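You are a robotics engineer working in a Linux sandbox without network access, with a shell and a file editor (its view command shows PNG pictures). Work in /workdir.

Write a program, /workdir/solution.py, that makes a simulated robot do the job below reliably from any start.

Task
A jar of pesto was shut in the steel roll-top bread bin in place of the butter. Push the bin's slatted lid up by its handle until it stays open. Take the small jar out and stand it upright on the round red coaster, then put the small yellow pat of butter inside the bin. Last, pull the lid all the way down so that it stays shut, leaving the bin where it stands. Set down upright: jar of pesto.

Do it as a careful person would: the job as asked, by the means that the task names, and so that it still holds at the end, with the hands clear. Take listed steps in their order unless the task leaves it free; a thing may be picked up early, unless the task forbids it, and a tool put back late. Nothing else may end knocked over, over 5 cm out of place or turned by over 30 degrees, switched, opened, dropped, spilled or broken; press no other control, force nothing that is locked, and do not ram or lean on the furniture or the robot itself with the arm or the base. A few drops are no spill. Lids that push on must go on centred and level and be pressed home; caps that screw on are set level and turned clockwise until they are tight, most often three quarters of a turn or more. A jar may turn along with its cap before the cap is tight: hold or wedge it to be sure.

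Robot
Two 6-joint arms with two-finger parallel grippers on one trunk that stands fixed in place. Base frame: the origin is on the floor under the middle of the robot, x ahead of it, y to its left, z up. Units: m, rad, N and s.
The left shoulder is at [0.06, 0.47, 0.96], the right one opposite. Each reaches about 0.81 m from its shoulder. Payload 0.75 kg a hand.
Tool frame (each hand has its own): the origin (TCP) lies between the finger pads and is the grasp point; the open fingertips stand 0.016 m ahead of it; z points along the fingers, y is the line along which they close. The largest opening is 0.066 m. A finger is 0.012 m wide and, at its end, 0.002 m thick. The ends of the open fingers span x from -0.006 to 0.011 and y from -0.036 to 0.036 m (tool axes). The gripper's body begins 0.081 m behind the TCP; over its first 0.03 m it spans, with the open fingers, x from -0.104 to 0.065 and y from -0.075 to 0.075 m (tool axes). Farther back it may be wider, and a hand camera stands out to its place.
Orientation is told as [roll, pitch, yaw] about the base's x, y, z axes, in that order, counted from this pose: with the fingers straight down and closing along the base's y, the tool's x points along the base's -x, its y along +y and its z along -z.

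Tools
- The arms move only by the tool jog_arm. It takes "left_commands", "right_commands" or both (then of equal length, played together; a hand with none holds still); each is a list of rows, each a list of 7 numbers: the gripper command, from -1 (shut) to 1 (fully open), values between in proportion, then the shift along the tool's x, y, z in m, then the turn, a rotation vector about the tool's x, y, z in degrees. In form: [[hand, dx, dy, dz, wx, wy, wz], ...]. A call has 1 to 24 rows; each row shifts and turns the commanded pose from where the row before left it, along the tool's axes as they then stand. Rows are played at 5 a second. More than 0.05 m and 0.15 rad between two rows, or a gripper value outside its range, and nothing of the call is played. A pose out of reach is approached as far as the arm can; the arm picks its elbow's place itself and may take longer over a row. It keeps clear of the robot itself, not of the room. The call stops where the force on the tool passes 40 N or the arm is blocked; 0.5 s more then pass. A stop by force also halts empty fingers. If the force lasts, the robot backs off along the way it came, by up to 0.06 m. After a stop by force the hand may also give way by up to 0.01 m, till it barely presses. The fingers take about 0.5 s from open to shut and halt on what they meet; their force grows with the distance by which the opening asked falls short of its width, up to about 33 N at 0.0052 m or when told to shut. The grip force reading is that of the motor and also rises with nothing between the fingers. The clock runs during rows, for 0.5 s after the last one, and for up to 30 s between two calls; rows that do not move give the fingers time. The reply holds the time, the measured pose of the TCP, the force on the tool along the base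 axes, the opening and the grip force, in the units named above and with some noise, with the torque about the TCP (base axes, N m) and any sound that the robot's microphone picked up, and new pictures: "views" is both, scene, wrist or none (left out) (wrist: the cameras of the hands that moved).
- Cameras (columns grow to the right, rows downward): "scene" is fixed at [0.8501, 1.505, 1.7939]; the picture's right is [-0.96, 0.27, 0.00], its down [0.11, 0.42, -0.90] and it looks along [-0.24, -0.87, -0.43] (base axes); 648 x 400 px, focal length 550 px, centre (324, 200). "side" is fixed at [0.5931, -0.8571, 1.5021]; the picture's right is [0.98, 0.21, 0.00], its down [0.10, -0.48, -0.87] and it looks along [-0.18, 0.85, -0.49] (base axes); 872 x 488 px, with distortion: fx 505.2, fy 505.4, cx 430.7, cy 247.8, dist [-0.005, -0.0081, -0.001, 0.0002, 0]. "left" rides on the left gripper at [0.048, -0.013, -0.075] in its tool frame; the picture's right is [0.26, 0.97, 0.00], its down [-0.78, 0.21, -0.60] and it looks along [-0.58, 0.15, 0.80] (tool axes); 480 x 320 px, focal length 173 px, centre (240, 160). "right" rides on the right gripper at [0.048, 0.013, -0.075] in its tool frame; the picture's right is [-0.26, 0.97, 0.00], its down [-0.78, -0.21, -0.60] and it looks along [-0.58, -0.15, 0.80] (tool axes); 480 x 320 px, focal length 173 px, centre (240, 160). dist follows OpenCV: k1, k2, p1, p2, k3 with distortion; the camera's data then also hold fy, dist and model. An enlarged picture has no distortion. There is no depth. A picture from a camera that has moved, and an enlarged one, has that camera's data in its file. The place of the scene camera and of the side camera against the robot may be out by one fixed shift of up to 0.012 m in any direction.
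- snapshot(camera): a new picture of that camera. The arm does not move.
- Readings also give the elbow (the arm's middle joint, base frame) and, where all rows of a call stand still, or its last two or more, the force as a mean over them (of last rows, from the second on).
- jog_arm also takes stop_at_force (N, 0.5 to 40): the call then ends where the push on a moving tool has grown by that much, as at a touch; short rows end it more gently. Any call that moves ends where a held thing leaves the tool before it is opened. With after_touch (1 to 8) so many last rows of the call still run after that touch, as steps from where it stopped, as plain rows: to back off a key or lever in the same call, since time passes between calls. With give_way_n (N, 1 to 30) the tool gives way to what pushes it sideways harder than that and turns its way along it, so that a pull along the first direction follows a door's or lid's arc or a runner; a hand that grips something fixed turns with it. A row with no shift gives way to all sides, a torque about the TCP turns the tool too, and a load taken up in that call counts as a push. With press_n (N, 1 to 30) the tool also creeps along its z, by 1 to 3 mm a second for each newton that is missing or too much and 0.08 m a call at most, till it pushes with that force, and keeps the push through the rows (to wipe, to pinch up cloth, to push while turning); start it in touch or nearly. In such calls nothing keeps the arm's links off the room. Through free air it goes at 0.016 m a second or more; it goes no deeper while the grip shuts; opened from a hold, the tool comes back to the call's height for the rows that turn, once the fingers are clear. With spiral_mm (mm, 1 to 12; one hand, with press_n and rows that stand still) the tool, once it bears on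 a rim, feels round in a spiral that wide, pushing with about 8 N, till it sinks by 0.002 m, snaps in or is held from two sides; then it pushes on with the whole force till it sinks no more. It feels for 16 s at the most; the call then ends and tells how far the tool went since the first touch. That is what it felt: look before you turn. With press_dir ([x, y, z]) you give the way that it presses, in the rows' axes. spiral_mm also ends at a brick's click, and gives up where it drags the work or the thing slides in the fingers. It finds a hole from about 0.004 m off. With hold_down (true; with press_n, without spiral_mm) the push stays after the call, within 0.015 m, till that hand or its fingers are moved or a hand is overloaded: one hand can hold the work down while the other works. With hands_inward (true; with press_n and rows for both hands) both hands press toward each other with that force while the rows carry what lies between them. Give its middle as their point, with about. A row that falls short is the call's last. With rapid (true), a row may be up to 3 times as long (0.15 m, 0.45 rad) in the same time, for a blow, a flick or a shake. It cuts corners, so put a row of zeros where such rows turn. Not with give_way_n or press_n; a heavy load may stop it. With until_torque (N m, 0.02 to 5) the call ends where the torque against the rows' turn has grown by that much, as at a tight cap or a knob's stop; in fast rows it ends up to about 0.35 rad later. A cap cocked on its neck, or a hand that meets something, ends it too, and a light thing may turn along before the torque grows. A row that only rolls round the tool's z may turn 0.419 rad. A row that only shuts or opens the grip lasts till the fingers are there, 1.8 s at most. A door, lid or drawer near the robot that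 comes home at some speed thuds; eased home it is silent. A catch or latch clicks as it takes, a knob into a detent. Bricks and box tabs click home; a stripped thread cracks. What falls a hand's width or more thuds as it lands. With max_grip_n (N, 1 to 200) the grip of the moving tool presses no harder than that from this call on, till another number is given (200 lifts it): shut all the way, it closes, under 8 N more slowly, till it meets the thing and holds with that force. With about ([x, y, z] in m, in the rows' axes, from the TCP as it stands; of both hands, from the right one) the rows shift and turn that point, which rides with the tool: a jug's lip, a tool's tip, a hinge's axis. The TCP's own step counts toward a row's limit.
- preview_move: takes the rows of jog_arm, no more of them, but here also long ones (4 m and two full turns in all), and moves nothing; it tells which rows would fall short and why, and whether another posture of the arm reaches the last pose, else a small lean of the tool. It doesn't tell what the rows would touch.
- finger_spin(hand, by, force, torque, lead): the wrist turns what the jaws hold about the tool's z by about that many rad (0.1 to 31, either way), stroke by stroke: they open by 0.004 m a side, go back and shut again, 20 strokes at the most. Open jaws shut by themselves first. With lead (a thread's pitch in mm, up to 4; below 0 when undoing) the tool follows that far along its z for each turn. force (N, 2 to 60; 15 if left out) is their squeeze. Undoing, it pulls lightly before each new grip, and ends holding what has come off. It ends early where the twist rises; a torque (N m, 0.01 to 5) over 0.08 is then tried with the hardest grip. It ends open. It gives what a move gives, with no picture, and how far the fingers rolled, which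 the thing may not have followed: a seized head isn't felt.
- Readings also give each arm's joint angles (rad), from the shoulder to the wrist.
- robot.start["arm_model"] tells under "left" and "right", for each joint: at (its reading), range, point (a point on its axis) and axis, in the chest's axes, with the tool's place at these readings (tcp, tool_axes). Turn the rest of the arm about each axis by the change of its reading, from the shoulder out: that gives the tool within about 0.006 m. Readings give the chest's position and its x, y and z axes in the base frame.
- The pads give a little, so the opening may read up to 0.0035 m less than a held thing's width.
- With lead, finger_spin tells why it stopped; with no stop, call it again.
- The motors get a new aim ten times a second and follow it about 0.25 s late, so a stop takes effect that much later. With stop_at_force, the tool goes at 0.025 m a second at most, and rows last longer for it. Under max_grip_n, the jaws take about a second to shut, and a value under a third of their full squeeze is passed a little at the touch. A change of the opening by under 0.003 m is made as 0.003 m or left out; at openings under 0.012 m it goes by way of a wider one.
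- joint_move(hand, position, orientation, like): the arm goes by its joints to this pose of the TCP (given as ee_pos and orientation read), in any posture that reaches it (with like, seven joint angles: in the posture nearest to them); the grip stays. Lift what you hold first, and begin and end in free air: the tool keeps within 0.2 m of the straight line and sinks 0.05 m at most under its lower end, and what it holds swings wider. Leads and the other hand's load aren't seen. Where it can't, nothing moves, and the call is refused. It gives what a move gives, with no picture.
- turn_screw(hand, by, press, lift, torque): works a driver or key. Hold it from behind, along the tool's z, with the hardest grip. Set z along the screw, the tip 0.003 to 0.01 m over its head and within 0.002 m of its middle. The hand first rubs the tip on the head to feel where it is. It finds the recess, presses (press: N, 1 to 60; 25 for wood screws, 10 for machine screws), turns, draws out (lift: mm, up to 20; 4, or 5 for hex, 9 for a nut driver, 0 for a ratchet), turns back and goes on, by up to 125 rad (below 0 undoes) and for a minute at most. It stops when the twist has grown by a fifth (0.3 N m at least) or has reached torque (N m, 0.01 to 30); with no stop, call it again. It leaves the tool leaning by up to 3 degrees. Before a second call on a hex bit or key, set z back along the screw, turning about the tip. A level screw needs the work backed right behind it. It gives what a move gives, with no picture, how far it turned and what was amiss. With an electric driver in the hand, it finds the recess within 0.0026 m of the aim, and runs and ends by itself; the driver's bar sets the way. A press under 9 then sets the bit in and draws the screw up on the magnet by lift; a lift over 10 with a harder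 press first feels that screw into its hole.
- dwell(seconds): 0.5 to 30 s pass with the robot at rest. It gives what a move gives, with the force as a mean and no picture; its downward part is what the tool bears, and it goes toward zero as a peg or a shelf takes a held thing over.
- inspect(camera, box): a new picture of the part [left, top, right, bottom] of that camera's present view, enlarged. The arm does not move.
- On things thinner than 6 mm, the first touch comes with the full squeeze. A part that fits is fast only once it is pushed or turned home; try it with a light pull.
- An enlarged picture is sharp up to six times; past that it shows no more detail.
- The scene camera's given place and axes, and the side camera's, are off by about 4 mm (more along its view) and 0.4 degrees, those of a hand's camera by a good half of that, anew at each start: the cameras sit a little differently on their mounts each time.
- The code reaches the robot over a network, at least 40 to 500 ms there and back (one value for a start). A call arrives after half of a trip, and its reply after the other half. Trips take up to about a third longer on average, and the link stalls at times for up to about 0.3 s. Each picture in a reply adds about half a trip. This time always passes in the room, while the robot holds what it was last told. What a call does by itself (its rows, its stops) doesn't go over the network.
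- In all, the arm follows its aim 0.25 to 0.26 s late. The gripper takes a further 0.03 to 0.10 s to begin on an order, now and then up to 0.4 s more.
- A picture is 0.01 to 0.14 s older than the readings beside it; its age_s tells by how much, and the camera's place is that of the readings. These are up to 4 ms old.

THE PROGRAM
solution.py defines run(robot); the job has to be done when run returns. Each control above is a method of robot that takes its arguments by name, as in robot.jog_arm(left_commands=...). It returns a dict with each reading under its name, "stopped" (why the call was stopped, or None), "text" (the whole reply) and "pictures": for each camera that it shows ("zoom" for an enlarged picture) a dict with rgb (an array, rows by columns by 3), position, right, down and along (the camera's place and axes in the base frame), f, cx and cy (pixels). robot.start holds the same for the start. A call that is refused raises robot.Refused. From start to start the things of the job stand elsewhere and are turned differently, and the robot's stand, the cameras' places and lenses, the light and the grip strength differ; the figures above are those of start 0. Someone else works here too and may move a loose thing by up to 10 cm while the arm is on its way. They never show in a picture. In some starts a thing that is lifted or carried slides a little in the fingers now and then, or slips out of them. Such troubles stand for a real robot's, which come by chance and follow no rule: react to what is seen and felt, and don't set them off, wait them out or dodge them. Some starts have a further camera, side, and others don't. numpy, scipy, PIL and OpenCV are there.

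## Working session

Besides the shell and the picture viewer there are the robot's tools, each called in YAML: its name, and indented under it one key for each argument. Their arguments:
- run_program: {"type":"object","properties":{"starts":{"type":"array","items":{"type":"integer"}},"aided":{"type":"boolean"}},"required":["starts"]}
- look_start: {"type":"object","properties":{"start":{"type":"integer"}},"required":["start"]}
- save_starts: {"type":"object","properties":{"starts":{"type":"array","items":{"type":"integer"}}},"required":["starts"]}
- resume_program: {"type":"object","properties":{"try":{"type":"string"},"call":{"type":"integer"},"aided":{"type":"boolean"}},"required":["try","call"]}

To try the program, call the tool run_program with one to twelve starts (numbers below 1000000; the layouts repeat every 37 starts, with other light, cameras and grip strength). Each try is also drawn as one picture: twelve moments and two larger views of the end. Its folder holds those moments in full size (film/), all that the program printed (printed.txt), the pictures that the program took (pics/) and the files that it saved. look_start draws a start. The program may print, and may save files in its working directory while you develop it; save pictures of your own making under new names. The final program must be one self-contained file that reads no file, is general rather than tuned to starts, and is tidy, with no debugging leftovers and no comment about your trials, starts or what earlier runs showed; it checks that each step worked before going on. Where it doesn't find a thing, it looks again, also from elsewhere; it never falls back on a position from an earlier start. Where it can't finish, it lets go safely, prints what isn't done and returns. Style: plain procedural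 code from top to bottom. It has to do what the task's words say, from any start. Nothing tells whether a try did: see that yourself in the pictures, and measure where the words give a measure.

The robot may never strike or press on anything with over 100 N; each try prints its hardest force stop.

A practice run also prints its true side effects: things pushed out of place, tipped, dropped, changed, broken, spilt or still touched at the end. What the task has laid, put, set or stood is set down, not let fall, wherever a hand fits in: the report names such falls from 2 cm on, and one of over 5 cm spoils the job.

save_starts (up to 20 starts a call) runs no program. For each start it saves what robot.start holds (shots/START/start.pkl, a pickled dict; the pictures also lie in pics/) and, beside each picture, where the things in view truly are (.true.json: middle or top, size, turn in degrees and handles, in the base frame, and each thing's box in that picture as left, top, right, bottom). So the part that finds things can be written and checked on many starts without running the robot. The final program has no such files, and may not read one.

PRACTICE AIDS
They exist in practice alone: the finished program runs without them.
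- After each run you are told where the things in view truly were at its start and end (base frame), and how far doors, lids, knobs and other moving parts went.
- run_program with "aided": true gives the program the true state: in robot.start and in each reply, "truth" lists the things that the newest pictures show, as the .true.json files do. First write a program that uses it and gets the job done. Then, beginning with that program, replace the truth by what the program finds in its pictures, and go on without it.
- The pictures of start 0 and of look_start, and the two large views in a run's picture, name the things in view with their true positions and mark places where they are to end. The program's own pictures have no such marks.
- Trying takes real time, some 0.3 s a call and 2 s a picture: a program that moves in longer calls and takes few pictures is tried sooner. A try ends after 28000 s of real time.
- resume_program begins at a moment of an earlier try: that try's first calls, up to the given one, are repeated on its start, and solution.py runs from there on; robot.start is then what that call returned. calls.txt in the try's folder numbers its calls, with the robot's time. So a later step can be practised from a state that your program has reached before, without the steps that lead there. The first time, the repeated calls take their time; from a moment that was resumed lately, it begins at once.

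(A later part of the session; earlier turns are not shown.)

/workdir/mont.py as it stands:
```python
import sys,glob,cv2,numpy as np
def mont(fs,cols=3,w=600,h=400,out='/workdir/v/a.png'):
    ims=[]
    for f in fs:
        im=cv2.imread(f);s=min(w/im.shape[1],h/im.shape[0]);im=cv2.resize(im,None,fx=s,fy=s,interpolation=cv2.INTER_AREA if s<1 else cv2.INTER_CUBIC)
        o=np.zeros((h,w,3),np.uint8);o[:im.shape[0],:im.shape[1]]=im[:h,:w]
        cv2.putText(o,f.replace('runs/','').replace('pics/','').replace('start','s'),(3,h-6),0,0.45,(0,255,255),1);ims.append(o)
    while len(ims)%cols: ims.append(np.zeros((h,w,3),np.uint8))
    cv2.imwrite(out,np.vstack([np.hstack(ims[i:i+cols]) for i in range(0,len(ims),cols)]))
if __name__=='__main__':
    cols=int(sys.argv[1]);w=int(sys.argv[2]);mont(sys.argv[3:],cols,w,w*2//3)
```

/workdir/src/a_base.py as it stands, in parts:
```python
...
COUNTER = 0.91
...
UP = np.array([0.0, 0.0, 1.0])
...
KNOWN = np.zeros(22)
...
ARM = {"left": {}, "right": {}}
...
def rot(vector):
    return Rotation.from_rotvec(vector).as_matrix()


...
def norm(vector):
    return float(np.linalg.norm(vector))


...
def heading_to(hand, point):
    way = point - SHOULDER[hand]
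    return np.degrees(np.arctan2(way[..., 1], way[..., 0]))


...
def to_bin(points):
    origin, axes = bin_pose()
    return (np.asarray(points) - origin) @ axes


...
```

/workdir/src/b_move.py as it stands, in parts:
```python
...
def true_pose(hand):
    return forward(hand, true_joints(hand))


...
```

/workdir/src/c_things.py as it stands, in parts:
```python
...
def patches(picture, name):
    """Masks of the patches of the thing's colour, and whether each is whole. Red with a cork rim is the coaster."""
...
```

View /workdir/v/a.png

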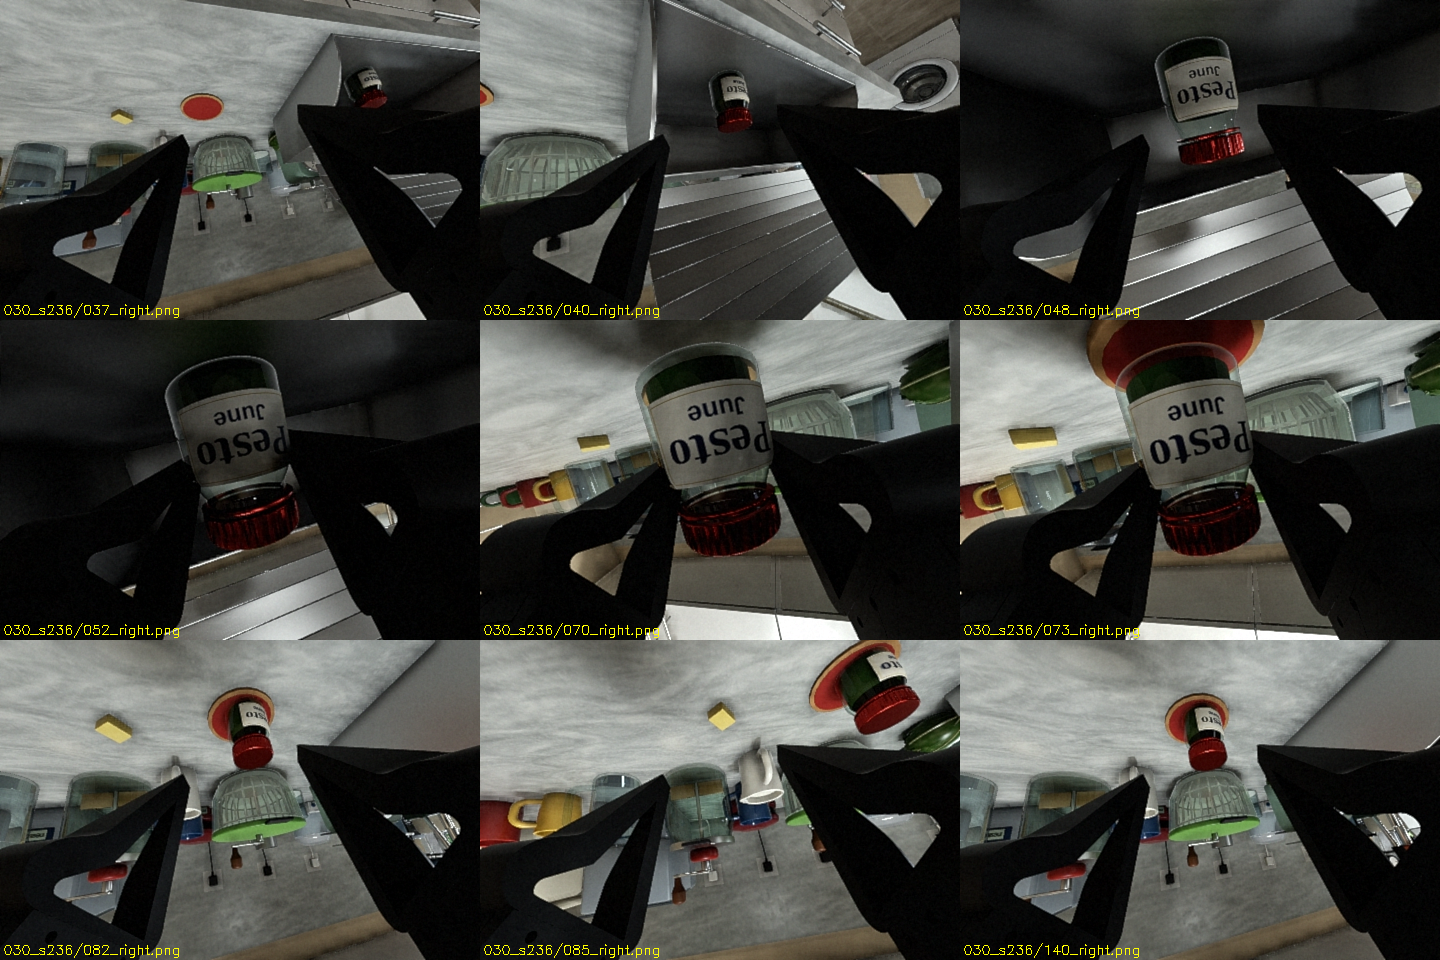

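run_program:
  starts: [246,247,248,249,250,251,252,253,254,255,256,257]

```text
start 246: the program ran to its end; ended at 274 s after 133 calls; force stops 0; side effects: none; picture: runs/031_start246/film.png
truly, at the start (base frame, m): bread bin lid middle [0.473, 0.15, 0.992], turned to -0.0 degrees (shut 0.0, open 105.0); jar of pesto middle [0.51, 0.08, 0.951], turned -90.0 degrees; cork coaster middle [0.55, -0.217, 0.912], turned 96.0 degrees; butter pat middle [0.594, -0.382, 0.917], turned -25.0 degrees; pasta roller gap dial middle [0.552, -0.711, 0.985], turned to 0.0 degrees (shut 0.0, open 120.0)
truly, at the end (base frame, m): bread bin lid middle [0.474, 0.151, 0.992], turned to -0.0 degrees (shut 0.0, open 105.0); jar of pesto middle [0.551, -0.227, 0.95], turned -48.0 degrees; cork coaster middle [0.55, -0.217, 0.912], turned 95.0 degrees; butter pat middle [0.492, 0.096, 0.923], turned -61.0 degrees; pasta roller gap dial middle [0.552, -0.711, 0.985], turned to 0.0 degrees (shut 0.0, open 120.0)
truly, parts that move: bread bin lid turns from 0 (shut) to 105 (open) degrees: -0 at the start, -0 to 102.3 on the way, -0 at the end; pasta roller gap dial turns from 0 (shut) to 120 (open) degrees: 0 at the start, 0 to 0 on the way, 0 at the end; nut cracker lever turns from 0 (shut) to 80 (open) degrees: -0 at the start, -0 to -0 on the way, -0 at the end; baking top drawer slides from 0 (shut) to 377 (open) mm: 0 at the start, 0 to 0 on the way, 0 at the end; spring scale pan slides from -2 (shut) to 22 (open) mm: -0 at the start, -0 to -0 on the way, -0 at the end; nut cracker ram slides from 0 (shut) to 35 (open) mm: -0 at the start, -0 to -0 on the way, -0 at the end; baking second drawer slides from 0 (shut) to 377 (open) mm: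 0 at the start, 0 to 0 on the way, 0 at the end; salad spinner crank turns from 0 (shut) to 360 (open) degrees: -0 at the start, -0 to -0 on the way, -0 at the end
Done: the jar stands on the coaster, the butter is in the bin and the lid is shut.

start 247: the program ran to its end; ended at 399 s after 162 calls; force stops 0; side effects: none; picture: runs/031_start247/film.png
truly, at the start (base frame, m): bread bin lid middle [0.446, 0.136, 0.992], turned to -0.0 degrees (shut 0.0, open 105.0); jar of pesto middle [0.481, 0.065, 0.951], turned -92.0 degrees; cork coaster middle [0.578, -0.208, 0.912], turned -37.0 degrees; butter pat middle [0.652, -0.323, 0.917], turned 18.0 degrees; pasta roller gap dial middle [0.552, -0.711, 0.985], turned to 0.0 degrees (shut 0.0, open 120.0)
truly, at the end (base frame, m): bread bin lid middle [0.446, 0.134, 0.992], turned to -0.0 degrees (shut 0.0, open 105.0); jar of pesto middle [0.579, -0.204, 0.95], turned -172.0 degrees; cork coaster middle [0.578, -0.208, 0.912], turned -37.0 degrees; butter pat middle [0.459, 0.082, 0.923], turned 27.0 degrees; pasta roller gap dial middle [0.552, -0.711, 0.985], turned to 0.0 degrees (shut 0.0, open 120.0)
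truly, parts that move: bread bin lid turns from 0 (shut) to 105 (open) degrees: -0 at the start, -0 to 102.6 on the way, -0 at the end; pasta roller gap dial turns from 0 (shut) to 120 (open) degrees: 0 at the start, 0 to 0 on the way, 0 at the end; baking top drawer slides from 0 (shut) to 377 (open) mm: 0 at the start, 0 to 0 on the way, 0 at the end; spring scale pan slides from -2 (shut) to 22 (open) mm: -0 at the start, -0 to -0 on the way, -0 at the end; nut cracker lever turns from 0 (shut) to 80 (open) degrees: -0 at the start, -0 to -0 on the way, -0 at the end; nut cracker ram slides from 0 (shut) to 35 (open) mm: -0 at the start, -0 to -0 on the way, -0 at the end; salad spinner crank turns from 0 (shut) to 360 (open) degrees: -0 at the start, -0 to -0 on the way, -0 at the end; salad spinner lid turns from 0 (shut) to 100 (open) degrees: -0 at the start, -0 to -0 on the way, -0 at the end
Done: the jar stands on the coaster, the butter is in the bin and the lid is shut.

start 248: the program ran to its end; ended at 268 s after 124 calls; force stops 0; side effects: none; picture: runs/031_start248/film.png
truly, at the start (base frame, m): bread bin lid middle [0.473, 0.15, 0.992], turned to -0.0 degrees (shut 0.0, open 105.0); cork coaster middle [0.56, -0.173, 0.912], turned 58.0 degrees; butter pat middle [0.553, -0.407, 0.917], turned -113.0 degrees; pasta roller gap dial middle [0.552, -0.711, 0.985], turned to 0.0 degrees (shut 0.0, open 120.0)
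truly, at the end (base frame, m): bread bin lid middle [0.473, 0.149, 0.992], turned to -0.0 degrees (shut 0.0, open 105.0); jar of pesto middle [0.554, -0.183, 0.95], turned -102.0 degrees; cork coaster middle [0.56, -0.173, 0.912], turned 58.0 degrees; butter pat middle [0.489, 0.049, 0.923], turned -73.0 degrees; pasta roller gap dial middle [0.552, -0.711, 0.985], turned to 0.0 degrees (shut 0.0, open 120.0)
truly, parts that move: bread bin lid turns from 0 (shut) to 105 (open) degrees: -0 at the start, -0 to 102.7 on the way, -0 at the end; pasta roller gap dial turns from 0 (shut) to 120 (open) degrees: 0 at the start, 0 to 0 on the way, 0 at the end; spring scale needle turns from 0 (shut) to 320 (open) degrees: -0 at the start, -0 to -0 on the way, -0 at the end; nut cracker lever turns from 0 (shut) to 80 (open) degrees: -0 at the start, -0 to -0 on the way, -0 at the end; baking top drawer slides from 0 (shut) to 377 (open) mm: 0 at the start, 0 to 0 on the way, 0 at the end; spring scale pan slides from -2 (shut) to 22 (open) mm: -0 at the start, -0 to -0 on the way, -0 at the end; nut cracker ram slides from 0 (shut) to 35 (open) mm: -0 at the start, -0 to -0 on the way, -0 at the end; baking second drawer slides from 0 (shut) to 377 (open) mm: 0 at the start, 0 to 0 on the way, 0 at the end
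Done: the jar stands on the coaster, the butter is in the bin and the lid is shut.

start 249: the program ran to its end; ended at 280 s after 144 calls; force stops 0; side effects: none; picture: runs/031_start249/film.png
truly, at the start (base frame, m): bread bin lid middle [0.471, 0.157, 0.992], turned to -0.0 degrees (shut 0.0, open 105.0); jar of pesto middle [0.512, 0.089, 0.951], turned -86.0 degrees; cork coaster middle [0.498, -0.129, 0.912], turned -1.0 degrees; butter pat middle [0.574, -0.323, 0.917], turned 37.0 degrees; pasta roller gap dial middle [0.552, -0.711, 0.985], turned to 0.0 degrees (shut 0.0, open 120.0)
truly, at the end (base frame, m): bread bin lid middle [0.469, 0.156, 0.992], turned to -0.0 degrees (shut 0.0, open 105.0); jar of pesto middle [0.495, -0.132, 0.95], turned -42.0 degrees; cork coaster middle [0.499, -0.129, 0.912], turned -1.0 degrees; butter pat middle [0.499, 0.064, 0.923], turned 17.0 degrees; pasta roller gap dial middle [0.552, -0.711, 0.985], turned to 0.0 degrees (shut 0.0, open 120.0)
truly, parts that move: bread bin lid turns from 0 (shut) to 105 (open) degrees: -0 at the start, -0 to 103.7 on the way, -0 at the end; pasta roller gap dial turns from 0 (shut) to 120 (open) degrees: 0 at the start, 0 to 0 on the way, 0 at the end; spring scale needle turns from 0 (shut) to 320 (open) degrees: -0 at the start, -0 to -0 on the way, -0 at the end; baking top drawer slides from 0 (shut) to 377 (open) mm: 0 at the start, 0 to 0 on the way, 0 at the end; spring scale pan slides from -2 (shut) to 22 (open) mm: -0 at the start, -0 to -0 on the way, -0 at the end; nut cracker ram slides from 0 (shut) to 35 (open) mm: -0 at the start, -0 to -0 on the way, -0 at the end; baking second drawer slides from 0 (shut) to 377 (open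) mm: 0 at the start, 0 to 0 on the way, 0 at the end; nut cracker lever turns from 0 (shut) to 80 (open) degrees: -0 at the start, -0 to -0 on the way, -0 at the end
Done: the jar stands on the coaster, the butter is in the bin and the lid is shut.

start 250: the program ran to its end; ended at 254 s after 121 calls; force stops 0; side effects: none; picture: runs/031_start250/film.png
truly, at the start (base frame, m): bread bin lid middle [0.473, 0.05, 0.992], turned to -0.0 degrees (shut 0.0, open 105.0); cork coaster middle [0.582, -0.213, 0.912], turned 154.0 degrees; butter pat middle [0.48, -0.456, 0.917], turned -162.0 degrees
truly, at the end (base frame, m): bread bin lid middle [0.475, 0.048, 0.992], turned to -0.0 degrees (shut 0.0, open 105.0); jar of pesto middle [0.579, -0.22, 0.95], turned -43.0 degrees; cork coaster middle [0.583, -0.213, 0.912], turned 154.0 degrees; butter pat middle [0.491, 0.007, 0.923], turned -138.0 degrees
truly, parts that move: bread bin lid turns from 0 (shut) to 105 (open) degrees: -0 at the start, -0 to 101.6 on the way, -0 at the end; nut cracker lever turns from 0 (shut) to 80 (open) degrees: -0 at the start, -0 to -0 on the way, -0 at the end; baking top drawer slides from 0 (shut) to 377 (open) mm: 0 at the start, 0 to 0 on the way, 0 at the end; spring scale pan slides from -2 (shut) to 22 (open) mm: -0 at the start, -0 to -0 on the way, -0 at the end; nut cracker ram slides from 0 (shut) to 35 (open) mm: -0 at the start, -0 to -0 on the way, -0 at the end; baking second drawer slides from 0 (shut) to 377 (open) mm: 0 at the start, 0 to 0 on the way, 0 at the end; salad spinner lid turns from 0 (shut) to 100 (open) degrees: -0 at the start, -0 to -0 on the way, -0 at the end; salad spinner crank turns from 0 (shut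) to 360 (open) degrees: -0 at the start, -0 to -0 on the way, -0 at the end
Done: the jar stands on the coaster, the butter is in the bin and the lid is shut.

start 251: the program ran to its end; ended at 313 s after 138 calls; force stops 0; side effects: none; picture: runs/031_start251/film.png
truly, at the start (base frame, m): bread bin lid middle [0.473, 0.25, 0.992], turned to -0.0 degrees (shut 0.0, open 105.0); jar of pesto middle [0.51, 0.18, 0.951], turned -90.0 degrees; cork coaster middle [0.485, -0.051, 0.912], turned 24.0 degrees; butter pat middle [0.467, -0.142, 0.917], turned 74.0 degrees; pasta roller gap dial middle [0.552, -0.611, 0.985], turned to 0.0 degrees (shut 0.0, open 120.0); pasta roller back roller middle [0.568, -0.72, 0.998], turned to 0.0 degrees (shut 0.0, open 360.0); pasta roller crank middle [0.551, -0.751, 0.998], turned to 0.0 degrees (shut 0.0, open 360.0); bread bin middle [0.556, 0.25, 0.973], turned -90.0 degrees
truly, at the end (base frame, m): bread bin lid middle [0.474, 0.249, 0.992], turned to -0.0 degrees (shut 0.0, open 105.0); jar of pesto middle [0.486, -0.051, 0.95], turned -110.0 degrees; cork coaster middle [0.485, -0.051, 0.912], turned 24.0 degrees; butter pat middle [0.497, 0.184, 0.923], turned 75.0 degrees; pasta roller gap dial middle [0.552, -0.611, 0.985], turned to 0.0 degrees (shut 0.0, open 120.0); pasta roller back roller middle [0.568, -0.72, 0.998], turned to 0.0 degrees (shut 0.0, open 360.0); pasta roller crank middle [0.551, -0.751, 0.998], turned to 0.0 degrees (shut 0.0, open 360.0); bread bin middle [0.557, 0.249, 0.973], turned -90.0 degrees
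truly, parts that move: bread bin lid turns from 0 (shut) to 105 (open) degrees: -0 at the start, -0 to 102.3 on the way, -0 at the end; pasta roller gap dial turns from 0 (shut) to 120 (open) degrees: 0 at the start, 0 to 0 on the way, 0 at the end; pasta roller back roller turns from 0 (shut) to 360 (open) degrees: 0 at the start, 0 to 0 on the way, 0 at the end; pasta roller crank turns from 0 (shut) to 360 (open) degrees: 0 at the start, 0 to 0 on the way, 0 at the end; nut cracker lever turns from 0 (shut) to 80 (open) degrees: -0 at the start, -0 to -0 on the way, -0 at the end; baking top drawer slides from 0 (shut) to 377 (open) mm: 0 at the start, 0 to 0 on the way, 0 at the end; spring scale pan slides from -2 (shut) to 22 (open) mm: -0 at the start, -0 to -0 on the way, -0 at the end; nut cracker ram slides from 0 (shut) to 35 (open) mm: -0 at the start, -0 to -0 on the way, -0 at the end
Done: the jar stands on the coaster, the butter is in the bin and the lid is shut.

start 252: the program ran to its end; ended at 282 s after 124 calls; force stops 0; side effects: none; picture: runs/031_start252/film.png
truly, at the start (base frame, m): bread bin lid middle [0.448, 0.14, 0.992], turned to -0.0 degrees (shut 0.0, open 105.0); jar of pesto middle [0.494, 0.076, 0.951], turned -82.0 degrees; cork coaster middle [0.628, -0.13, 0.912], turned -164.0 degrees; butter pat middle [0.522, -0.211, 0.917], turned 116.0 degrees; pasta roller gap dial middle [0.552, -0.711, 0.985], turned to 0.0 degrees (shut 0.0, open 120.0)
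truly, at the end (base frame, m): bread bin lid middle [0.448, 0.14, 0.992], turned to -0.0 degrees (shut 0.0, open 105.0); jar of pesto middle [0.627, -0.129, 0.95], turned -43.0 degrees; cork coaster middle [0.629, -0.129, 0.912], turned -164.0 degrees; butter pat middle [0.472, 0.094, 0.923], turned 127.0 degrees; pasta roller gap dial middle [0.552, -0.711, 0.985], turned to 0.0 degrees (shut 0.0, open 120.0)
truly, parts that move: bread bin lid turns from 0 (shut) to 105 (open) degrees: -0 at the start, -0 to 101.1 on the way, -0 at the end; pasta roller gap dial turns from 0 (shut) to 120 (open) degrees: 0 at the start, 0 to 0 on the way, 0 at the end; spring scale needle turns from 0 (shut) to 320 (open) degrees: -0 at the start, -0 to -0 on the way, -0 at the end; baking top drawer slides from 0 (shut) to 377 (open) mm: 0 at the start, 0 to 0 on the way, 0 at the end; spring scale pan slides from -2 (shut) to 22 (open) mm: -0 at the start, -0 to -0 on the way, -0 at the end; nut cracker lever turns from 0 (shut) to 80 (open) degrees: -0 at the start, -0 to -0 on the way, -0 at the end; nut cracker ram slides from 0 (shut) to 35 (open) mm: -0 at the start, -0 to -0 on the way, -0 at the end; salad spinner crank turns from 0 (shut) to 360 (open) degrees: -0 at the start, -0 to -0 on the way, -0 at the end
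Done: the jar stands on the coaster, the butter is in the bin and the lid is shut.

start 253: the program ran to its end; ended at 273 s after 126 calls; force stops 0; side effects: none; picture: runs/031_start253/film.png
truly, at the start (base frame, m): bread bin lid middle [0.473, 0.05, 0.992], turned to -0.0 degrees (shut 0.0, open 105.0); jar of pesto middle [0.51, -0.02, 0.951], turned -90.0 degrees; cork coaster middle [0.661, -0.229, 0.912], turned -93.0 degrees; butter pat middle [0.573, -0.238, 0.917], turned -27.0 degrees
truly, at the end (base frame, m): bread bin lid middle [0.475, 0.048, 0.992], turned to -0.0 degrees (shut 0.0, open 105.0); jar of pesto middle [0.664, -0.226, 0.95], turned -12.0 degrees; cork coaster middle [0.662, -0.228, 0.912], turned -93.0 degrees; butter pat middle [0.495, 0.005, 0.923], turned -60.0 degrees
truly, parts that move: bread bin lid turns from 0 (shut) to 105 (open) degrees: -0 at the start, -0 to 102.6 on the way, -0 at the end; spring scale needle turns from 0 (shut) to 320 (open) degrees: -0 at the start, -0 to -0 on the way, -0 at the end; spring scale pan slides from -2 (shut) to 22 (open) mm: -0 at the start, -0 to -0 on the way, -0 at the end; nut cracker lever turns from 0 (shut) to 80 (open) degrees: -0 at the start, -0 to -0 on the way, -0 at the end; baking top drawer slides from 0 (shut) to 377 (open) mm: 0 at the start, 0 to 0 on the way, 0 at the end; nut cracker ram slides from 0 (shut) to 35 (open) mm: -0 at the start, -0 to -0 on the way, -0 at the end; baking second drawer slides from 0 (shut) to 377 (open) mm: 0 at the start, 0 to 0 on the way, 0 at the end; salad spinner crank turns from 0 (shut) to 360 (open) degrees: -0 at the start, -0 to -0 on the way, -0 at the end
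Done: the jar stands on the coaster, the butter is in the bin and the lid is shut.

start 254: the program ran to its end; ended at 347 s after 150 calls; force stops 0; side effects: none; picture: runs/031_start254/film.png
truly, at the start (base frame, m): bread bin lid middle [0.473, 0.25, 0.992], turned to -0.0 degrees (shut 0.0, open 105.0); cork coaster middle [0.499, 0.0, 0.912], turned -95.0 degrees; butter pat middle [0.571, -0.293, 0.917], turned -37.0 degrees; pasta roller gap dial middle [0.552, -0.611, 0.985], turned to 0.0 degrees (shut 0.0, open 120.0); pasta roller back roller middle [0.568, -0.72, 0.998], turned to 0.0 degrees (shut 0.0, open 360.0); pasta roller crank middle [0.551, -0.751, 0.998], turned to 0.0 degrees (shut 0.0, open 360.0); bread bin middle [0.556, 0.25, 0.973], turned -90.0 degrees
truly, at the end (base frame, m): bread bin lid middle [0.474, 0.249, 0.992], turned to -0.0 degrees (shut 0.0, open 105.0); jar of pesto middle [0.495, -0.001, 0.95], turned -79.0 degrees; cork coaster middle [0.499, 0.0, 0.912], turned -95.0 degrees; butter pat middle [0.504, 0.182, 0.923], turned -8.0 degrees; pasta roller gap dial middle [0.552, -0.611, 0.985], turned to 0.0 degrees (shut 0.0, open 120.0); pasta roller back roller middle [0.568, -0.72, 0.998], turned to 0.0 degrees (shut 0.0, open 360.0); pasta roller crank middle [0.551, -0.751, 0.998], turned to 0.0 degrees (shut 0.0, open 360.0); bread bin middle [0.557, 0.249, 0.973], turned -90.0 degrees
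truly, parts that move: bread bin lid turns from 0 (shut) to 105 (open) degrees: -0 at the start, -0 to 103.1 on the way, -0 at the end; pasta roller gap dial turns from 0 (shut) to 120 (open) degrees: 0 at the start, 0 to 0 on the way, 0 at the end; pasta roller back roller turns from 0 (shut) to 360 (open) degrees: 0 at the start, 0 to 0 on the way, 0 at the end; pasta roller crank turns from 0 (shut) to 360 (open) degrees: 0 at the start, 0 to 0 on the way, 0 at the end; spring scale needle turns from 0 (shut) to 320 (open) degrees: -0 at the start, -0 to -0 on the way, -0 at the end; baking top drawer slides from 0 (shut) to 377 (open) mm: 0 at the start, 0 to 0 on the way, 0 at the end; spring scale pan slides from -2 (shut) to 22 (open) mm: -0 at the start, -0 to -0 on the way, -0 at the end; nut cracker ram slides from 0 (shut) to 35 (open) mm: -0 at the start, -0 to -0 on the way, -0 at the end
Done: the jar stands on the coaster, the butter is in the bin and the lid is shut.

start 255: the program ran to its end; ended at 250 s after 123 calls; force stops 0; side effects: none; picture: runs/031_start255/film.png
truly, at the start (base frame, m): bread bin lid middle [0.473, 0.05, 0.992], turned to -0.0 degrees (shut 0.0, open 105.0); jar of pesto middle [0.51, -0.02, 0.951], turned -90.0 degrees; cork coaster middle [0.602, -0.228, 0.912], turned 108.0 degrees; butter pat middle [0.616, -0.366, 0.917], turned 75.0 degrees
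truly, at the end (base frame, m): bread bin lid middle [0.474, 0.047, 0.992], turned to -0.0 degrees (shut 0.0, open 105.0); jar of pesto middle [0.601, -0.228, 0.95], turned -55.0 degrees; cork coaster middle [0.602, -0.228, 0.912], turned 108.0 degrees; butter pat middle [0.502, -0.007, 0.923], turned 111.0 degrees
truly, parts that move: bread bin lid turns from 0 (shut) to 105 (open) degrees: -0 at the start, -0 to 102.1 on the way, -0 at the end; spring scale needle turns from 0 (shut) to 320 (open) degrees: -0 at the start, -0 to -0 on the way, -0 at the end; nut cracker lever turns from 0 (shut) to 80 (open) degrees: -0 at the start, -0 to -0 on the way, -0 at the end; baking top drawer slides from 0 (shut) to 377 (open) mm: 0 at the start, 0 to 0 on the way, 0 at the end; spring scale pan slides from -2 (shut) to 22 (open) mm: -0 at the start, -0 to -0 on the way, -0 at the end; nut cracker ram slides from 0 (shut) to 35 (open) mm: -0 at the start, -0 to -0 on the way, -0 at the end; baking second drawer slides from 0 (shut) to 377 (open) mm: 0 at the start, 0 to 0 on the way, 0 at the end; salad spinner lid turns from 0 (shut) to 100 (open) degrees: -0 at the start, -0 to -0 on the way, -0 at the end
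Done: the jar stands on the coaster, the butter is in the bin and the lid is shut.

start 256: the program ran to its end; ended at 265 s after 121 calls; force stops 0; side effects: none; picture: runs/031_start256/film.png
truly, at the start (base frame, m): bread bin lid middle [0.473, 0.15, 0.992], turned to -0.0 degrees (shut 0.0, open 105.0); jar of pesto middle [0.51, 0.08, 0.951], turned -90.0 degrees; cork coaster middle [0.624, -0.16, 0.912], turned -107.0 degrees; butter pat middle [0.572, -0.284, 0.917], turned 4.0 degrees; pasta roller gap dial middle [0.552, -0.711, 0.985], turned to 0.0 degrees (shut 0.0, open 120.0)
truly, at the end (base frame, m): bread bin lid middle [0.474, 0.149, 0.992], turned to -0.0 degrees (shut 0.0, open 105.0); jar of pesto middle [0.622, -0.173, 0.95], turned -53.0 degrees; cork coaster middle [0.624, -0.16, 0.912], turned -107.0 degrees; butter pat middle [0.489, 0.066, 0.923], turned 18.0 degrees; pasta roller gap dial middle [0.552, -0.711, 0.985], turned to 0.0 degrees (shut 0.0, open 120.0)
truly, parts that move: bread bin lid turns from 0 (shut) to 105 (open) degrees: -0 at the start, -0 to 102.1 on the way, -0 at the end; pasta roller gap dial turns from 0 (shut) to 120 (open) degrees: 0 at the start, 0 to 0 on the way, 0 at the end; spring scale needle turns from 0 (shut) to 320 (open) degrees: -0 at the start, -0 to -0 on the way, -0 at the end; nut cracker lever turns from 0 (shut) to 80 (open) degrees: -0 at the start, -0 to -0 on the way, -0 at the end; spring scale pan slides from -2 (shut) to 22 (open) mm: -0 at the start, -0 to -0 on the way, -0 at the end; baking top drawer slides from 0 (shut) to 377 (open) mm: 0 at the start, 0 to 0 on the way, 0 at the end; nut cracker ram slides from 0 (shut) to 35 (open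) mm: -0 at the start, -0 to -0 on the way, -0 at the end; baking second drawer slides from 0 (shut) to 377 (open) mm: 0 at the start, 0 to 0 on the way, 0 at the end
Done: the jar stands on the coaster, the butter is in the bin and the lid is shut.

start 257: the program ran to its end; ended at 244 s after 119 calls; force stops 0; side effects: none; picture: runs/031_start257/film.png
truly, at the start (base frame, m): bread bin lid middle [0.473, 0.15, 0.992], turned to -0.0 degrees (shut 0.0, open 105.0); jar of pesto middle [0.51, 0.08, 0.951], turned -90.0 degrees; cork coaster middle [0.59, -0.189, 0.912], turned 8.0 degrees; butter pat middle [0.499, -0.307, 0.917], turned -84.0 degrees; pasta roller gap dial middle [0.552, -0.711, 0.985], turned to 0.0 degrees (shut 0.0, open 120.0)
truly, at the end (base frame, m): bread bin lid middle [0.473, 0.149, 0.992], turned to 0.2 degrees (shut 0.0, open 105.0); jar of pesto middle [0.586, -0.199, 0.95], turned -52.0 degrees; cork coaster middle [0.59, -0.189, 0.912], turned 8.0 degrees; butter pat middle [0.486, 0.098, 0.923], turned -51.0 degrees; pasta roller gap dial middle [0.552, -0.711, 0.985], turned to 0.0 degrees (shut 0.0, open 120.0)
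truly, parts that move: bread bin lid turns from 0 (shut) to 105 (open) degrees: -0 at the start, -0 to 102.8 on the way, 0.2 at the end; pasta roller gap dial turns from 0 (shut) to 120 (open) degrees: 0 at the start, 0 to 0 on the way, 0 at the end; nut cracker lever turns from 0 (shut) to 80 (open) degrees: -0 at the start, -0 to -0 on the way, -0 at the end; spring scale pan slides from -2 (shut) to 22 (open) mm: -0 at the start, -0 to -0 on the way, -0 at the end; baking top drawer slides from 0 (shut) to 377 (open) mm: 0 at the start, 0 to 0 on the way, 0 at the end; nut cracker ram slides from 0 (shut) to 35 (open) mm: -0 at the start, -0 to -0 on the way, -0 at the end; baking second drawer slides from 0 (shut) to 377 (open) mm: 0 at the start, 0 to 0 on the way, 0 at the end; salad spinner crank turns from 0 (shut) to 360 (open) degrees: -0 at the start, -0 to -0 on the way, -0 at the end
Done: the jar stands on the coaster, the butter is in the bin and the lid is shut.
```

```bash
cd /workdir && cat lib.py | head -30; cat c33.py | head -40; ls -d runs/02[0-9]_* | tr '\n' ' '
```

```text
import glob,pickle,sys
src=''.join(open(f).read() for f in sorted(glob.glob('/workdir/src/[a-d]_*.py')))
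exec(src)
def trace(*a): pass
def trace_fit(*a): pass
def trace_picture(*a): pass
def trace_known(*a): pass
def trace_route(*a): pass
def trace_spot(*a): pass
def trace_look(*a): pass
def trace_grip(*a): pass
def logged(run):
    """hand pictures of a run, corrected as the program had them: (index, hand, picture, truth dict)"""
    L=pickle.load(open(f'/workdir/runs/{run}/log.pkl','rb')); T={}
    for i,(m,k,r,st) in enumerate(L):
        for t in r.get('truth') or []: T[t['name']]=t
        if m=='snapshot' and k['camera'] in ARM:
            for h in ARM: ARM[h].update(st[0][h])
            KNOWN[:]=st[1]; DOUBT[:]=st[2]; THINGS.clear(); THINGS.update(st[3])
            class R:
                def snapshot(s,camera,r=r): return r
            yield i,k['camera'],R(),dict(T)
def grid(ims,cols,out='/workdir/v/a.png'):
    ims=list(ims)
    while len(ims)%cols: ims.append(np.zeros_like(ims[0]))
    cv2.imwrite(out,np.vstack([np.hstack(ims[i:i+cols]) for i in range(0,len(ims),cols)])[:,:,::-1])
def trace_mark(*a): pass
# true heights and overhang of the load along each haul
from lib import *
for run in sorted(sum((glob.glob('runs/'+a+'*') for a in sys.argv[1:]),[])):
    L=pickle.load(open(run+'/log.pkl','rb')); T={}; cur=[]; name=None
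    for i,(m,k,r,st) in enumerate(L):
        for t in r.get('truth') or []: T[t['name']]=t
        ld=st and [h for h in ARM if len(st[0][h]['load'])]
        if ld and m=='jog_arm':
            h=ld[0]; name='jar of pesto' if st[0][h]['held']>.036 else 'butter pat'
            t=[t for t in r.get('truth') or [] if t['name']==name]
            if not t: continue
            Lid=T['bread bin lid']; ax=rot(UP*np.arctan2(-Lid['axis'][0],Lid['axis'][1])); o=np.r_[Lid['pivot'][:2],COUNTER]
            edge=min((np.array([[-.135,-.186,0],[-.135,.186,0]])@ax.T+o)[:,0]); c=np.array(t[0]['centre']); b=(c-o)@ax
            R,H=(.025,.035) if name[0]=='j' else (.015,.007)
            wall=np.hypot(max(-.116-b[0],0),max(abs(b[1]+.183)-.003,0))-R
            cur.append((1000*(c[2]-H-COUNTER),1000*(edge-c[0]),1000*wall,t[0].get('tilt') or 0,r['time_s']))
        elif cur and not ld:
            X=np.array(cur); print(run[5:],name[:3],h[0],'%.0fs'%np.ptp(X[:,4]),'out %.0f wall %.0f tilt %.0f'%(X[:,1].max(),X[:,2].min(),X[:,3].max()),'h',' '.join('%.0f%s'%(a,'*' if o>0 else '') for a,o in X[:,:2])); cur=[]
runs/020_start230 runs/021_start230 runs/022_start230 runs/023_start230 runs/023_start60 runs/023_start76 runs/024_start0 runs/024_start1 runs/024_start13 runs/024_start16 runs/024_start20 runs/024_start4 runs/024_start45 runs/024_start7 runs/025_start0 runs/025_start1 runs/025_start17 runs/025_start2 runs/025_start36 runs/025_start7 runs/026_start0 runs/026_start11 runs/026_start14 runs/026_start2 runs/026_start29 runs/026_start4 runs/027_start103 runs/027_start117 runs/027_start2 runs/027_start45 runs/028_start19 runs/028_start3 runs/028_start36 runs/028_start45 runs/028_start5 runs/028_start7 runs/029_start12 runs/029_start19 runs/029_start2 runs/029_start3 runs/029_start45 runs/029_start7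 
```

```bash
cd /workdir && cat > c36.py <<'E'
# where the jar's offset on the coaster comes from
from lib import *
for run in sorted(sum((glob.glob('runs/'+a+'*') for a in sys.argv[1:]),[])):
    L=pickle.load(open(run+'/log.pkl','rb')); T={}; was=None
    for i,(m,k,r,st) in enumerate(L):
        ld=st and [h for h in ARM if len(st[0][h]['load']) and st[0][h]['held']>.036]
        if st and not ld and was:
            h,s,T0=was; was=None
            for a in ARM: ARM[a].update(s[0][a])
            KNOWN[:]=s[1]
            Lid=T0['bread bin lid']; ax=rot(UP*np.arctan2(-Lid['axis'][0],Lid['axis'][1])); o=np.r_[Lid['pivot'][:2],COUNTER]
            tb=lambda p:((np.array(p)-o)@ax)[:2]
            c=tb(T0['cork coaster']['centre']); j=tb(T0['jar of pesto']['centre'])
            if norm(c-j)<.03 and 'jar' in st[3]:
                ce=to_bin(s[3]['coaster']['foot'])[:2]; plan=to_bin(st[3]['jar']['foot'])[:2]
                p,a=true_pose(h); bel=to_bin(p+a@s[0][h]['load'][:24].mean(0))[:2]
                f=lambda v:'%3.0f %3.0f'%tuple(v*1000)
                print('%-13s'%run[5:],h[0],'offset',f(j-c),'= coaster est',f(ce-c),'(d%.2f)'%s[3]['coaster']['range'],'+ plan',f(plan-ce),'+ track',f(bel-plan),'+ model',f(j-bel),' head %.0f rel %.0f'%(np.degrees(np.arctan2(a[1,2],a[0,2])),np.degrees(np.arctan2(a[1,2],a[0,2]))-heading_to(h,p)))
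        for t in r.get('truth') or []: T[t['name']]=t
        if ld: was=(ld[0],st,dict(T))
E
OMP_NUM_THREADS=1 python3 c36.py 024 025 026 027 028 029
```

```text
024_start1    r offset  -7  -4 = coaster est  -5  -1 (d0.25) + plan  -0  -0 + track   3   3 + model  -5  -5  head 11 rel -29
024_start13   r offset -16  -6 = coaster est -11   9 (d0.25) + plan   0   0 + track   1   2 + model  -7 -17  head 56 rel 29
024_start13   r offset  -0  -5 = coaster est  -2   6 (d0.16) + plan   0  -4 + track   2   4 + model  -0 -10  head 55 rel 29
024_start16   r offset  -3  -2 = coaster est  -1  -3 (d0.25) + plan  -0   0 + track   0   3 + model  -3  -2  head 59 rel 28
024_start4    r offset   0   1 = coaster est  -1   3 (d0.25) + plan   1  -1 + track   0   4 + model   0  -5  head 50 rel 26
024_start45   r offset   4  -1 = coaster est   3   1 (d0.26) + plan   0   0 + track  -2   3 + model   3  -6  head 51 rel 18
025_start0    r offset  -2  -7 = coaster est  -1   3 (d0.25) + plan   0   0 + track   3   0 + model  -4 -11  head 50 rel 29
025_start1    l offset  -4   2 = coaster est  -2   2 (d0.26) + plan  -1  -1 + track   1   0 + model  -1   1  head -19 rel 30
025_start17   r offset  -1   2 = coaster est   1  -4 (d0.25) + plan  -0  -0 + track   1   1 + model  -3   5  head 6 rel -27
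025_start2    r offset  -4   0 = coaster est  -0  -3 (d0.25) + plan   0  -0 + track   0   1 + model  -4   2  head 0 rel -29
025_start36   r offset  -0  -9 = coaster est   1   1 (d0.25) + plan   1   1 + track   1  -1 + model  -2  -9  head 52 rel 27
025_start7    r offset  -2  -4 = coaster est  -1   2 (d0.25) + plan   0   0 + track   2  -0 + model  -2  -6  head 48 rel 28
026_start0    r offset  -3   3 = coaster est  -1   4 (d0.25) + plan   0  -0 + track   2   2 + model  -4  -2  head -0 rel -21
026_start11   l offset  -5   1 = coaster est   2   0 (d0.26) + plan   0   3 + track   0  -1 + model  -7  -1  head 0 rel 52
026_start14   r offset  -6  -2 = coaster est  -4   0 (d0.25) + plan   0  -0 + track   2  -1 + model  -5  -1  head -4 rel -29
026_start2    r offset   1   1 = coaster est   0  -1 (d0.25) + plan  -0   0 + track   1  -1 + model  -0   3  head 19 rel -5
026_start29   l offset  -4   3 = coaster est   2   2 (d0.25) + plan  -0   0 + track   2  -0 + model  -7   1  head -17 rel 34
026_start4    r offset  -2  -2 = coaster est   0   0 (d0.26) + plan  -0   0 + track   1   0 + model  -3  -2  head 49 rel 25
027_start103  l offset  -2  -1 = coaster est  -1   1 (d0.26) + plan  -0  -0 + track   1  -1 + model  -2  -1  head -23 rel 28
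027_start117  r offset  -7   4 = coaster est   5   5 (d0.26) + plan   0  -0 + track   2   1 + model -14  -1  head -15 rel -31
027_start2    r offset  -3   0 = coaster est  -3  -2 (d0.25) + plan  -0  -0 + track   1  -0 + model  -1   2  head 1 rel -28
027_start45   r offset   3  -4 = coaster est   1  -1 (d0.25) + plan  -0  -0 + track   2   0 + model   0  -3  head 59 rel 27
028_start19   r offset   2   1 = coaster est   3   4 (d0.25) + plan   0  -0 + track   1   0 + model  -3  -3  head 5 rel -24
028_start3    r offset -20  18 = coaster est  -1  -4 (d0.25) + plan  -1   1 + track -18  24 + model  -1  -3  head 3 rel -37
028_start3    r offset  -0  -3 = coaster est  -1  -4 (d0.25) + plan   1  -0 + track   2   0 + model  -2   0  head 7 rel -29
028_start36   r offset  -6  -4 = coaster est   2   1 (d0.18) + plan  -2  -1 + track   2   0 + model  -8  -4  head -2 rel -27
028_start5    r offset   1 -11 = coaster est   0   1 (d0.25) + plan   0  -0 + track  -0  -1 + model   0 -11  head 63 rel 29
028_start7    r offset   1   1 = coaster est   0   1 (d0.25) + plan   1  -0 + track   3   2 + model  -3  -2  head -3 rel -23
029_start12   r offset   1  -5 = coaster est   0  -0 (d0.26) + plan   0  -0 + track   1   0 + model  -1  -5  head 62 rel 29
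029_start19   r offset -18  -2 = coaster est  -2   2 (d0.25) + plan   0   0 + track   2   0 + model -18  -4  head 4 rel -27
029_start19   r offset   4   1 = coaster est   5   4 (d0.26) + plan   0  -0 + track   2   0 + model  -3  -3  head 5 rel -26
029_start2    r offset  -0  -2 = coaster est  -3  -4 (d0.25) + plan   1  -0 + track   1   0 + model   2   2  head 10 rel -18
029_start3    r offset   5   5 = coaster est  -1  -3 (d0.25) + plan  -1  -0 + track   2   2 + model   4   6  head 64 rel 28
029_start7    r offset -17   2 = coaster est  -2   1 (d0.25) + plan   1  -0 + track   4   1 + model -20   0  head -3 rel -23
```

```bash
cd /workdir && cat runs/031_start246/pics/05*_right.json | head -c 900; echo; cat > c37.py <<'E'
# from the pictures of a run without logs: when a thing was in the fingers and at which row its top showed
from lib import *
import json
for run in sorted(sum((glob.glob('runs/'+a+'*') for a in sys.argv[1:]),[])):
    out=[]
    for f in sorted(glob.glob(run+'/pics/*_left.png')+glob.glob(run+'/pics/*_right.png')):
        rgb=cv2.imread(f)[:,:,::-1]; pic=dict(rgb=rgb,hidden=np.zeros(rgb.shape[:2],bool)); tag='.'
        for name,least in (('jar',2500),('butter',1400)):
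            for mask,whole in patches(pic,name):
                if whole and mask.sum()>least:
                    px=np.argwhere(mask); c=px.mean(0)
                    if abs(c[1]-240)<45: tag=' %s%s%d '%(name[0].upper(),f[-9] if f.endswith('right.png') else 'l',np.percentile(px[:,0],80))
        out.append(tag)
    print(run[5:],''.join(out).replace('  ',' '))
E
OMP_NUM_THREADS=1 python3 c37.py 030 031
```

```text
{"position": [0.4287, 0.0671, 0.9478], "right": [-0.1101, 0.9579, 0.2648], "down": [-0.1357, -0.2784, 0.9508], "along": [0.9846, 0.0687, 0.1607], "f": 172.6, "cx": 240.0, "cy": 160.0, "age_s": 0.052}{"position": [0.4274, 0.0656, 0.9521], "right": [-0.1067, 0.9622, 0.2505], "down": [-0.119, -0.2625, 0.9575], "along": [0.9872, 0.0723, 0.1425], "f": 172.6, "cx": 240.0, "cy": 160.0, "age_s": 0.048}{"position": [0.395, 0.0355, 0.9583], "right": [-0.1552, 0.9566, 0.2468], "down": [-0.081, -0.2614, 0.9618], "along": [0.9845, 0.1294, 0.118], "f": 172.6, "cx": 240.0, "cy": 160.0, "age_s": 0.035}
030_start234 ................. Bl26 Bl22 ......... Jr200 Jr200 Jr200 Jr200 Jr200 Jr200 . Jr200 Jr200 .... Br136 Br136 Br136 Br136 Br145 Br136 Br136 Br137 Br137 Br137 Br136 ....
030_start235 .............. Jr213 Jr213 Jr213 Jr213 Jr212 Br134 Br143 Br143 ... Br110 Br139 Br139 Br139 Br140 Br139 Br139 Br140 Br140 Br140 Br140 Br140 Br140 ....
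030_start236 ......... Br304 .... Jr218 Jr218 Jr218 Jr218 Jr217 Jr217 Jr222 Jr222 Jr222 Jr220 ...... Br138 Br137 Br141 Br142 Br138 Br137 Br134 Br136 Br136 Br134 Br134 ....
030_start237 .............. Jr203 Jr203 Jr203 Jr203 Jr203 Jr203 Jr203 Jr203 Jr203 Jr203 Jr203 .... Br133 Br133 Br133 Br133 Br133 Br133 Br133 Br133 Br133 Br133 Br134 ....
030_start238 ......... Br305 .... Jr209 Jr210 Jr209 Jr209 Jr209 Jr209 Jr209 Br140 . Br312 .. Br134 Br134 Br134 Br132 Br133 Br135 Br134 Br133 ....
030_start239 ............. Jl201 Jl201 Jl201 .... Jr212 Jr212 Jr211 Br141 Br126 Br128 Br121 .... Br142 Br139 Br142 Br141 Br142 Br141 ... Br139 Br139 Br141 Br140 Br140 ....
030_start240 ................ Jl203 Jl202 Jl202 Jl202 .... Jr212 Jr212 Jr213 Jr211 Jr211 Jr211 Jr211 .... Br140 Br140 Br140 Br140 Br140 Br140 Br141 Br140 Br140 Br140 Br140 ....
030_start241 .................... Jl196 Jl196 Jl196 Jl195 Jl194 .... Br147 Br145 Br144 Br134 Br139 Jr200 Br125 Br107 Br125 Br126 Br124 .... Br137 Br137 Br138 Br138 Br138 Br144 Br142 Br138 Br139 Br137 Br137 ....
030_start242 ................ Jr193 Jr193 ..... Jr35 .. Br132 Br131 Br132 Br132 Br132 Br131 Br131 Br130 Br131 Br130 Br130 ....
030_start243 ....... Bl310 ........ Jl201 Jl201 Jl201 Jl203 .... Jr197 Jr197 Jr197 Jr196 Jr197 Jr197 Jr198 ...... Br136 Br136 Br136 Br136 Br137 Br136 Br136 ....
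030_start244 .............. Jr217 Jr216 Jr216 Jr216 Jr217 Br142 Br141 Jr216 Jr217 .... Jr217 Jr217 Jr217 ...... Br140 Br139 Br140 Br140 Br140 Br140 Br140 ....
030_start245 .... Br263 Bl308 ....... Jl201 Jl200 Jl201 ..... Jr217 Jr217 Jr216 Jr216 Jr216 Jr216 Jr217 .... Br140 Br138 Br141 Br138 Br141 Br137 Br140 Br137 .... Bl308 
031_start246 .............. Jr205 Jr205 Jr205 Jr204 Br99 Jr203 Jr203 Jr203 Jr203 ....... Br127 Br128 Br129 Br128 Br127 Br127 Br126 Br127 Br124 Br123 Br122 ....
031_start247 ............................ Jr209 Jr209 Jr208 Jr204 Jr205 Jr205 Jr205 Jr205 .... Br139 Br139 Br139 Br138 Br138 Br138 Br148 Br146 Br136 Br137 Br137 Br30 ....
031_start248 .................. Jr215 Jr212 Jr213 Jr213 Jr214 .... Br138 Br138 Br138 Br138 Br138 Br138 Br138 Br138 Br138 Br138 Br138 ....
031_start249 ....... Bl309 ...... Jr218 . Jr223 Jr223 Jr221 Jr222 Jr221 Jr222 Jr222 .. Br269 . Jr208 Jr208 Jr208 .... Br128 Br127 Br127 Br127 Br127 Br127 Br128 Br129 Br128 Br130 Br129 Br127 ... Bl308 
031_start250 .............. Jr209 Jr210 Jr209 Jr208 Jr209 Jr209 Jr209 Jr208 .... Br136 Br136 Br136 Br136 Br136 Br135 Br135 Br135 Br137 Br136 Br136 .. Bl311 Bl307 
031_start251 .............. Jl198 Jl198 Jl199 Jl198 Jl199 Jl199 Jl199 .... Br156 Br145 Br145 Br143 Br143 Br143 Br142 Br142 ... Bl125 Bl127 Bl130 Bl130 ....
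031_start252 .............. Jr216 Jr217 Jr216 Jr216 Jr214 Jr212 Jr212 Jr213 Jr213 Jr213 Jr213 ... Br112 Br136 Br135 Br136 Br136 Br136 Br136 Br137 Br137 Br137 Br133 ....
031_start253 ..................... Jr200 Jr200 Jr195 Jr196 . Jr195 .... Br136 Br136 Br136 Br136 Br136 Br136 Br136 Br136 ....
031_start254 ................ Bl37 Jl214 Jl214 Jl213 Jl214 Jl213 Jl213 Jl211 Jl211 .... Br143 Br143 Br144 Br144 Br144 Br143 Br144 Br145 Br143 ... Bl133 Bl134 Bl138 ....
031_start255 .............. Jr197 Jr197 Jr198 Jr197 Jr196 Jr197 Jr197 Jr197 Jr197 .... Br136 Br136 Br135 Br135 Br134 Br134 Br134 Br134 Br134 Br134 Br135 ....
031_start256 .............. Jr219 Jr219 Jr218 Jr222 Jr221 Br117 Jr221 Jr221 Jr222 Jr222 .... Br131 Br130 Br131 Br131 Br133 Br131 Br131 Br133 Br132 ....
031_start257 .............. Jr222 Jr222 Jr222 Jr222 Jr219 Br110 Jr222 Jr222 Jr221 ... Br110 Br137 Br137 Br137 Br137 Br140 Br137 Br138 Br138 Br138 Br43 ....
```

```bash
cd /workdir && python3 - <<'E'
import glob
from mont import mont
fs=sorted(glob.glob('runs/030_start242/pics/*_left.png')+glob.glob('runs/030_start242/pics/*_right.png'))
mont(fs[10:26],4,360,240)
E
```

```text
(no output)
```

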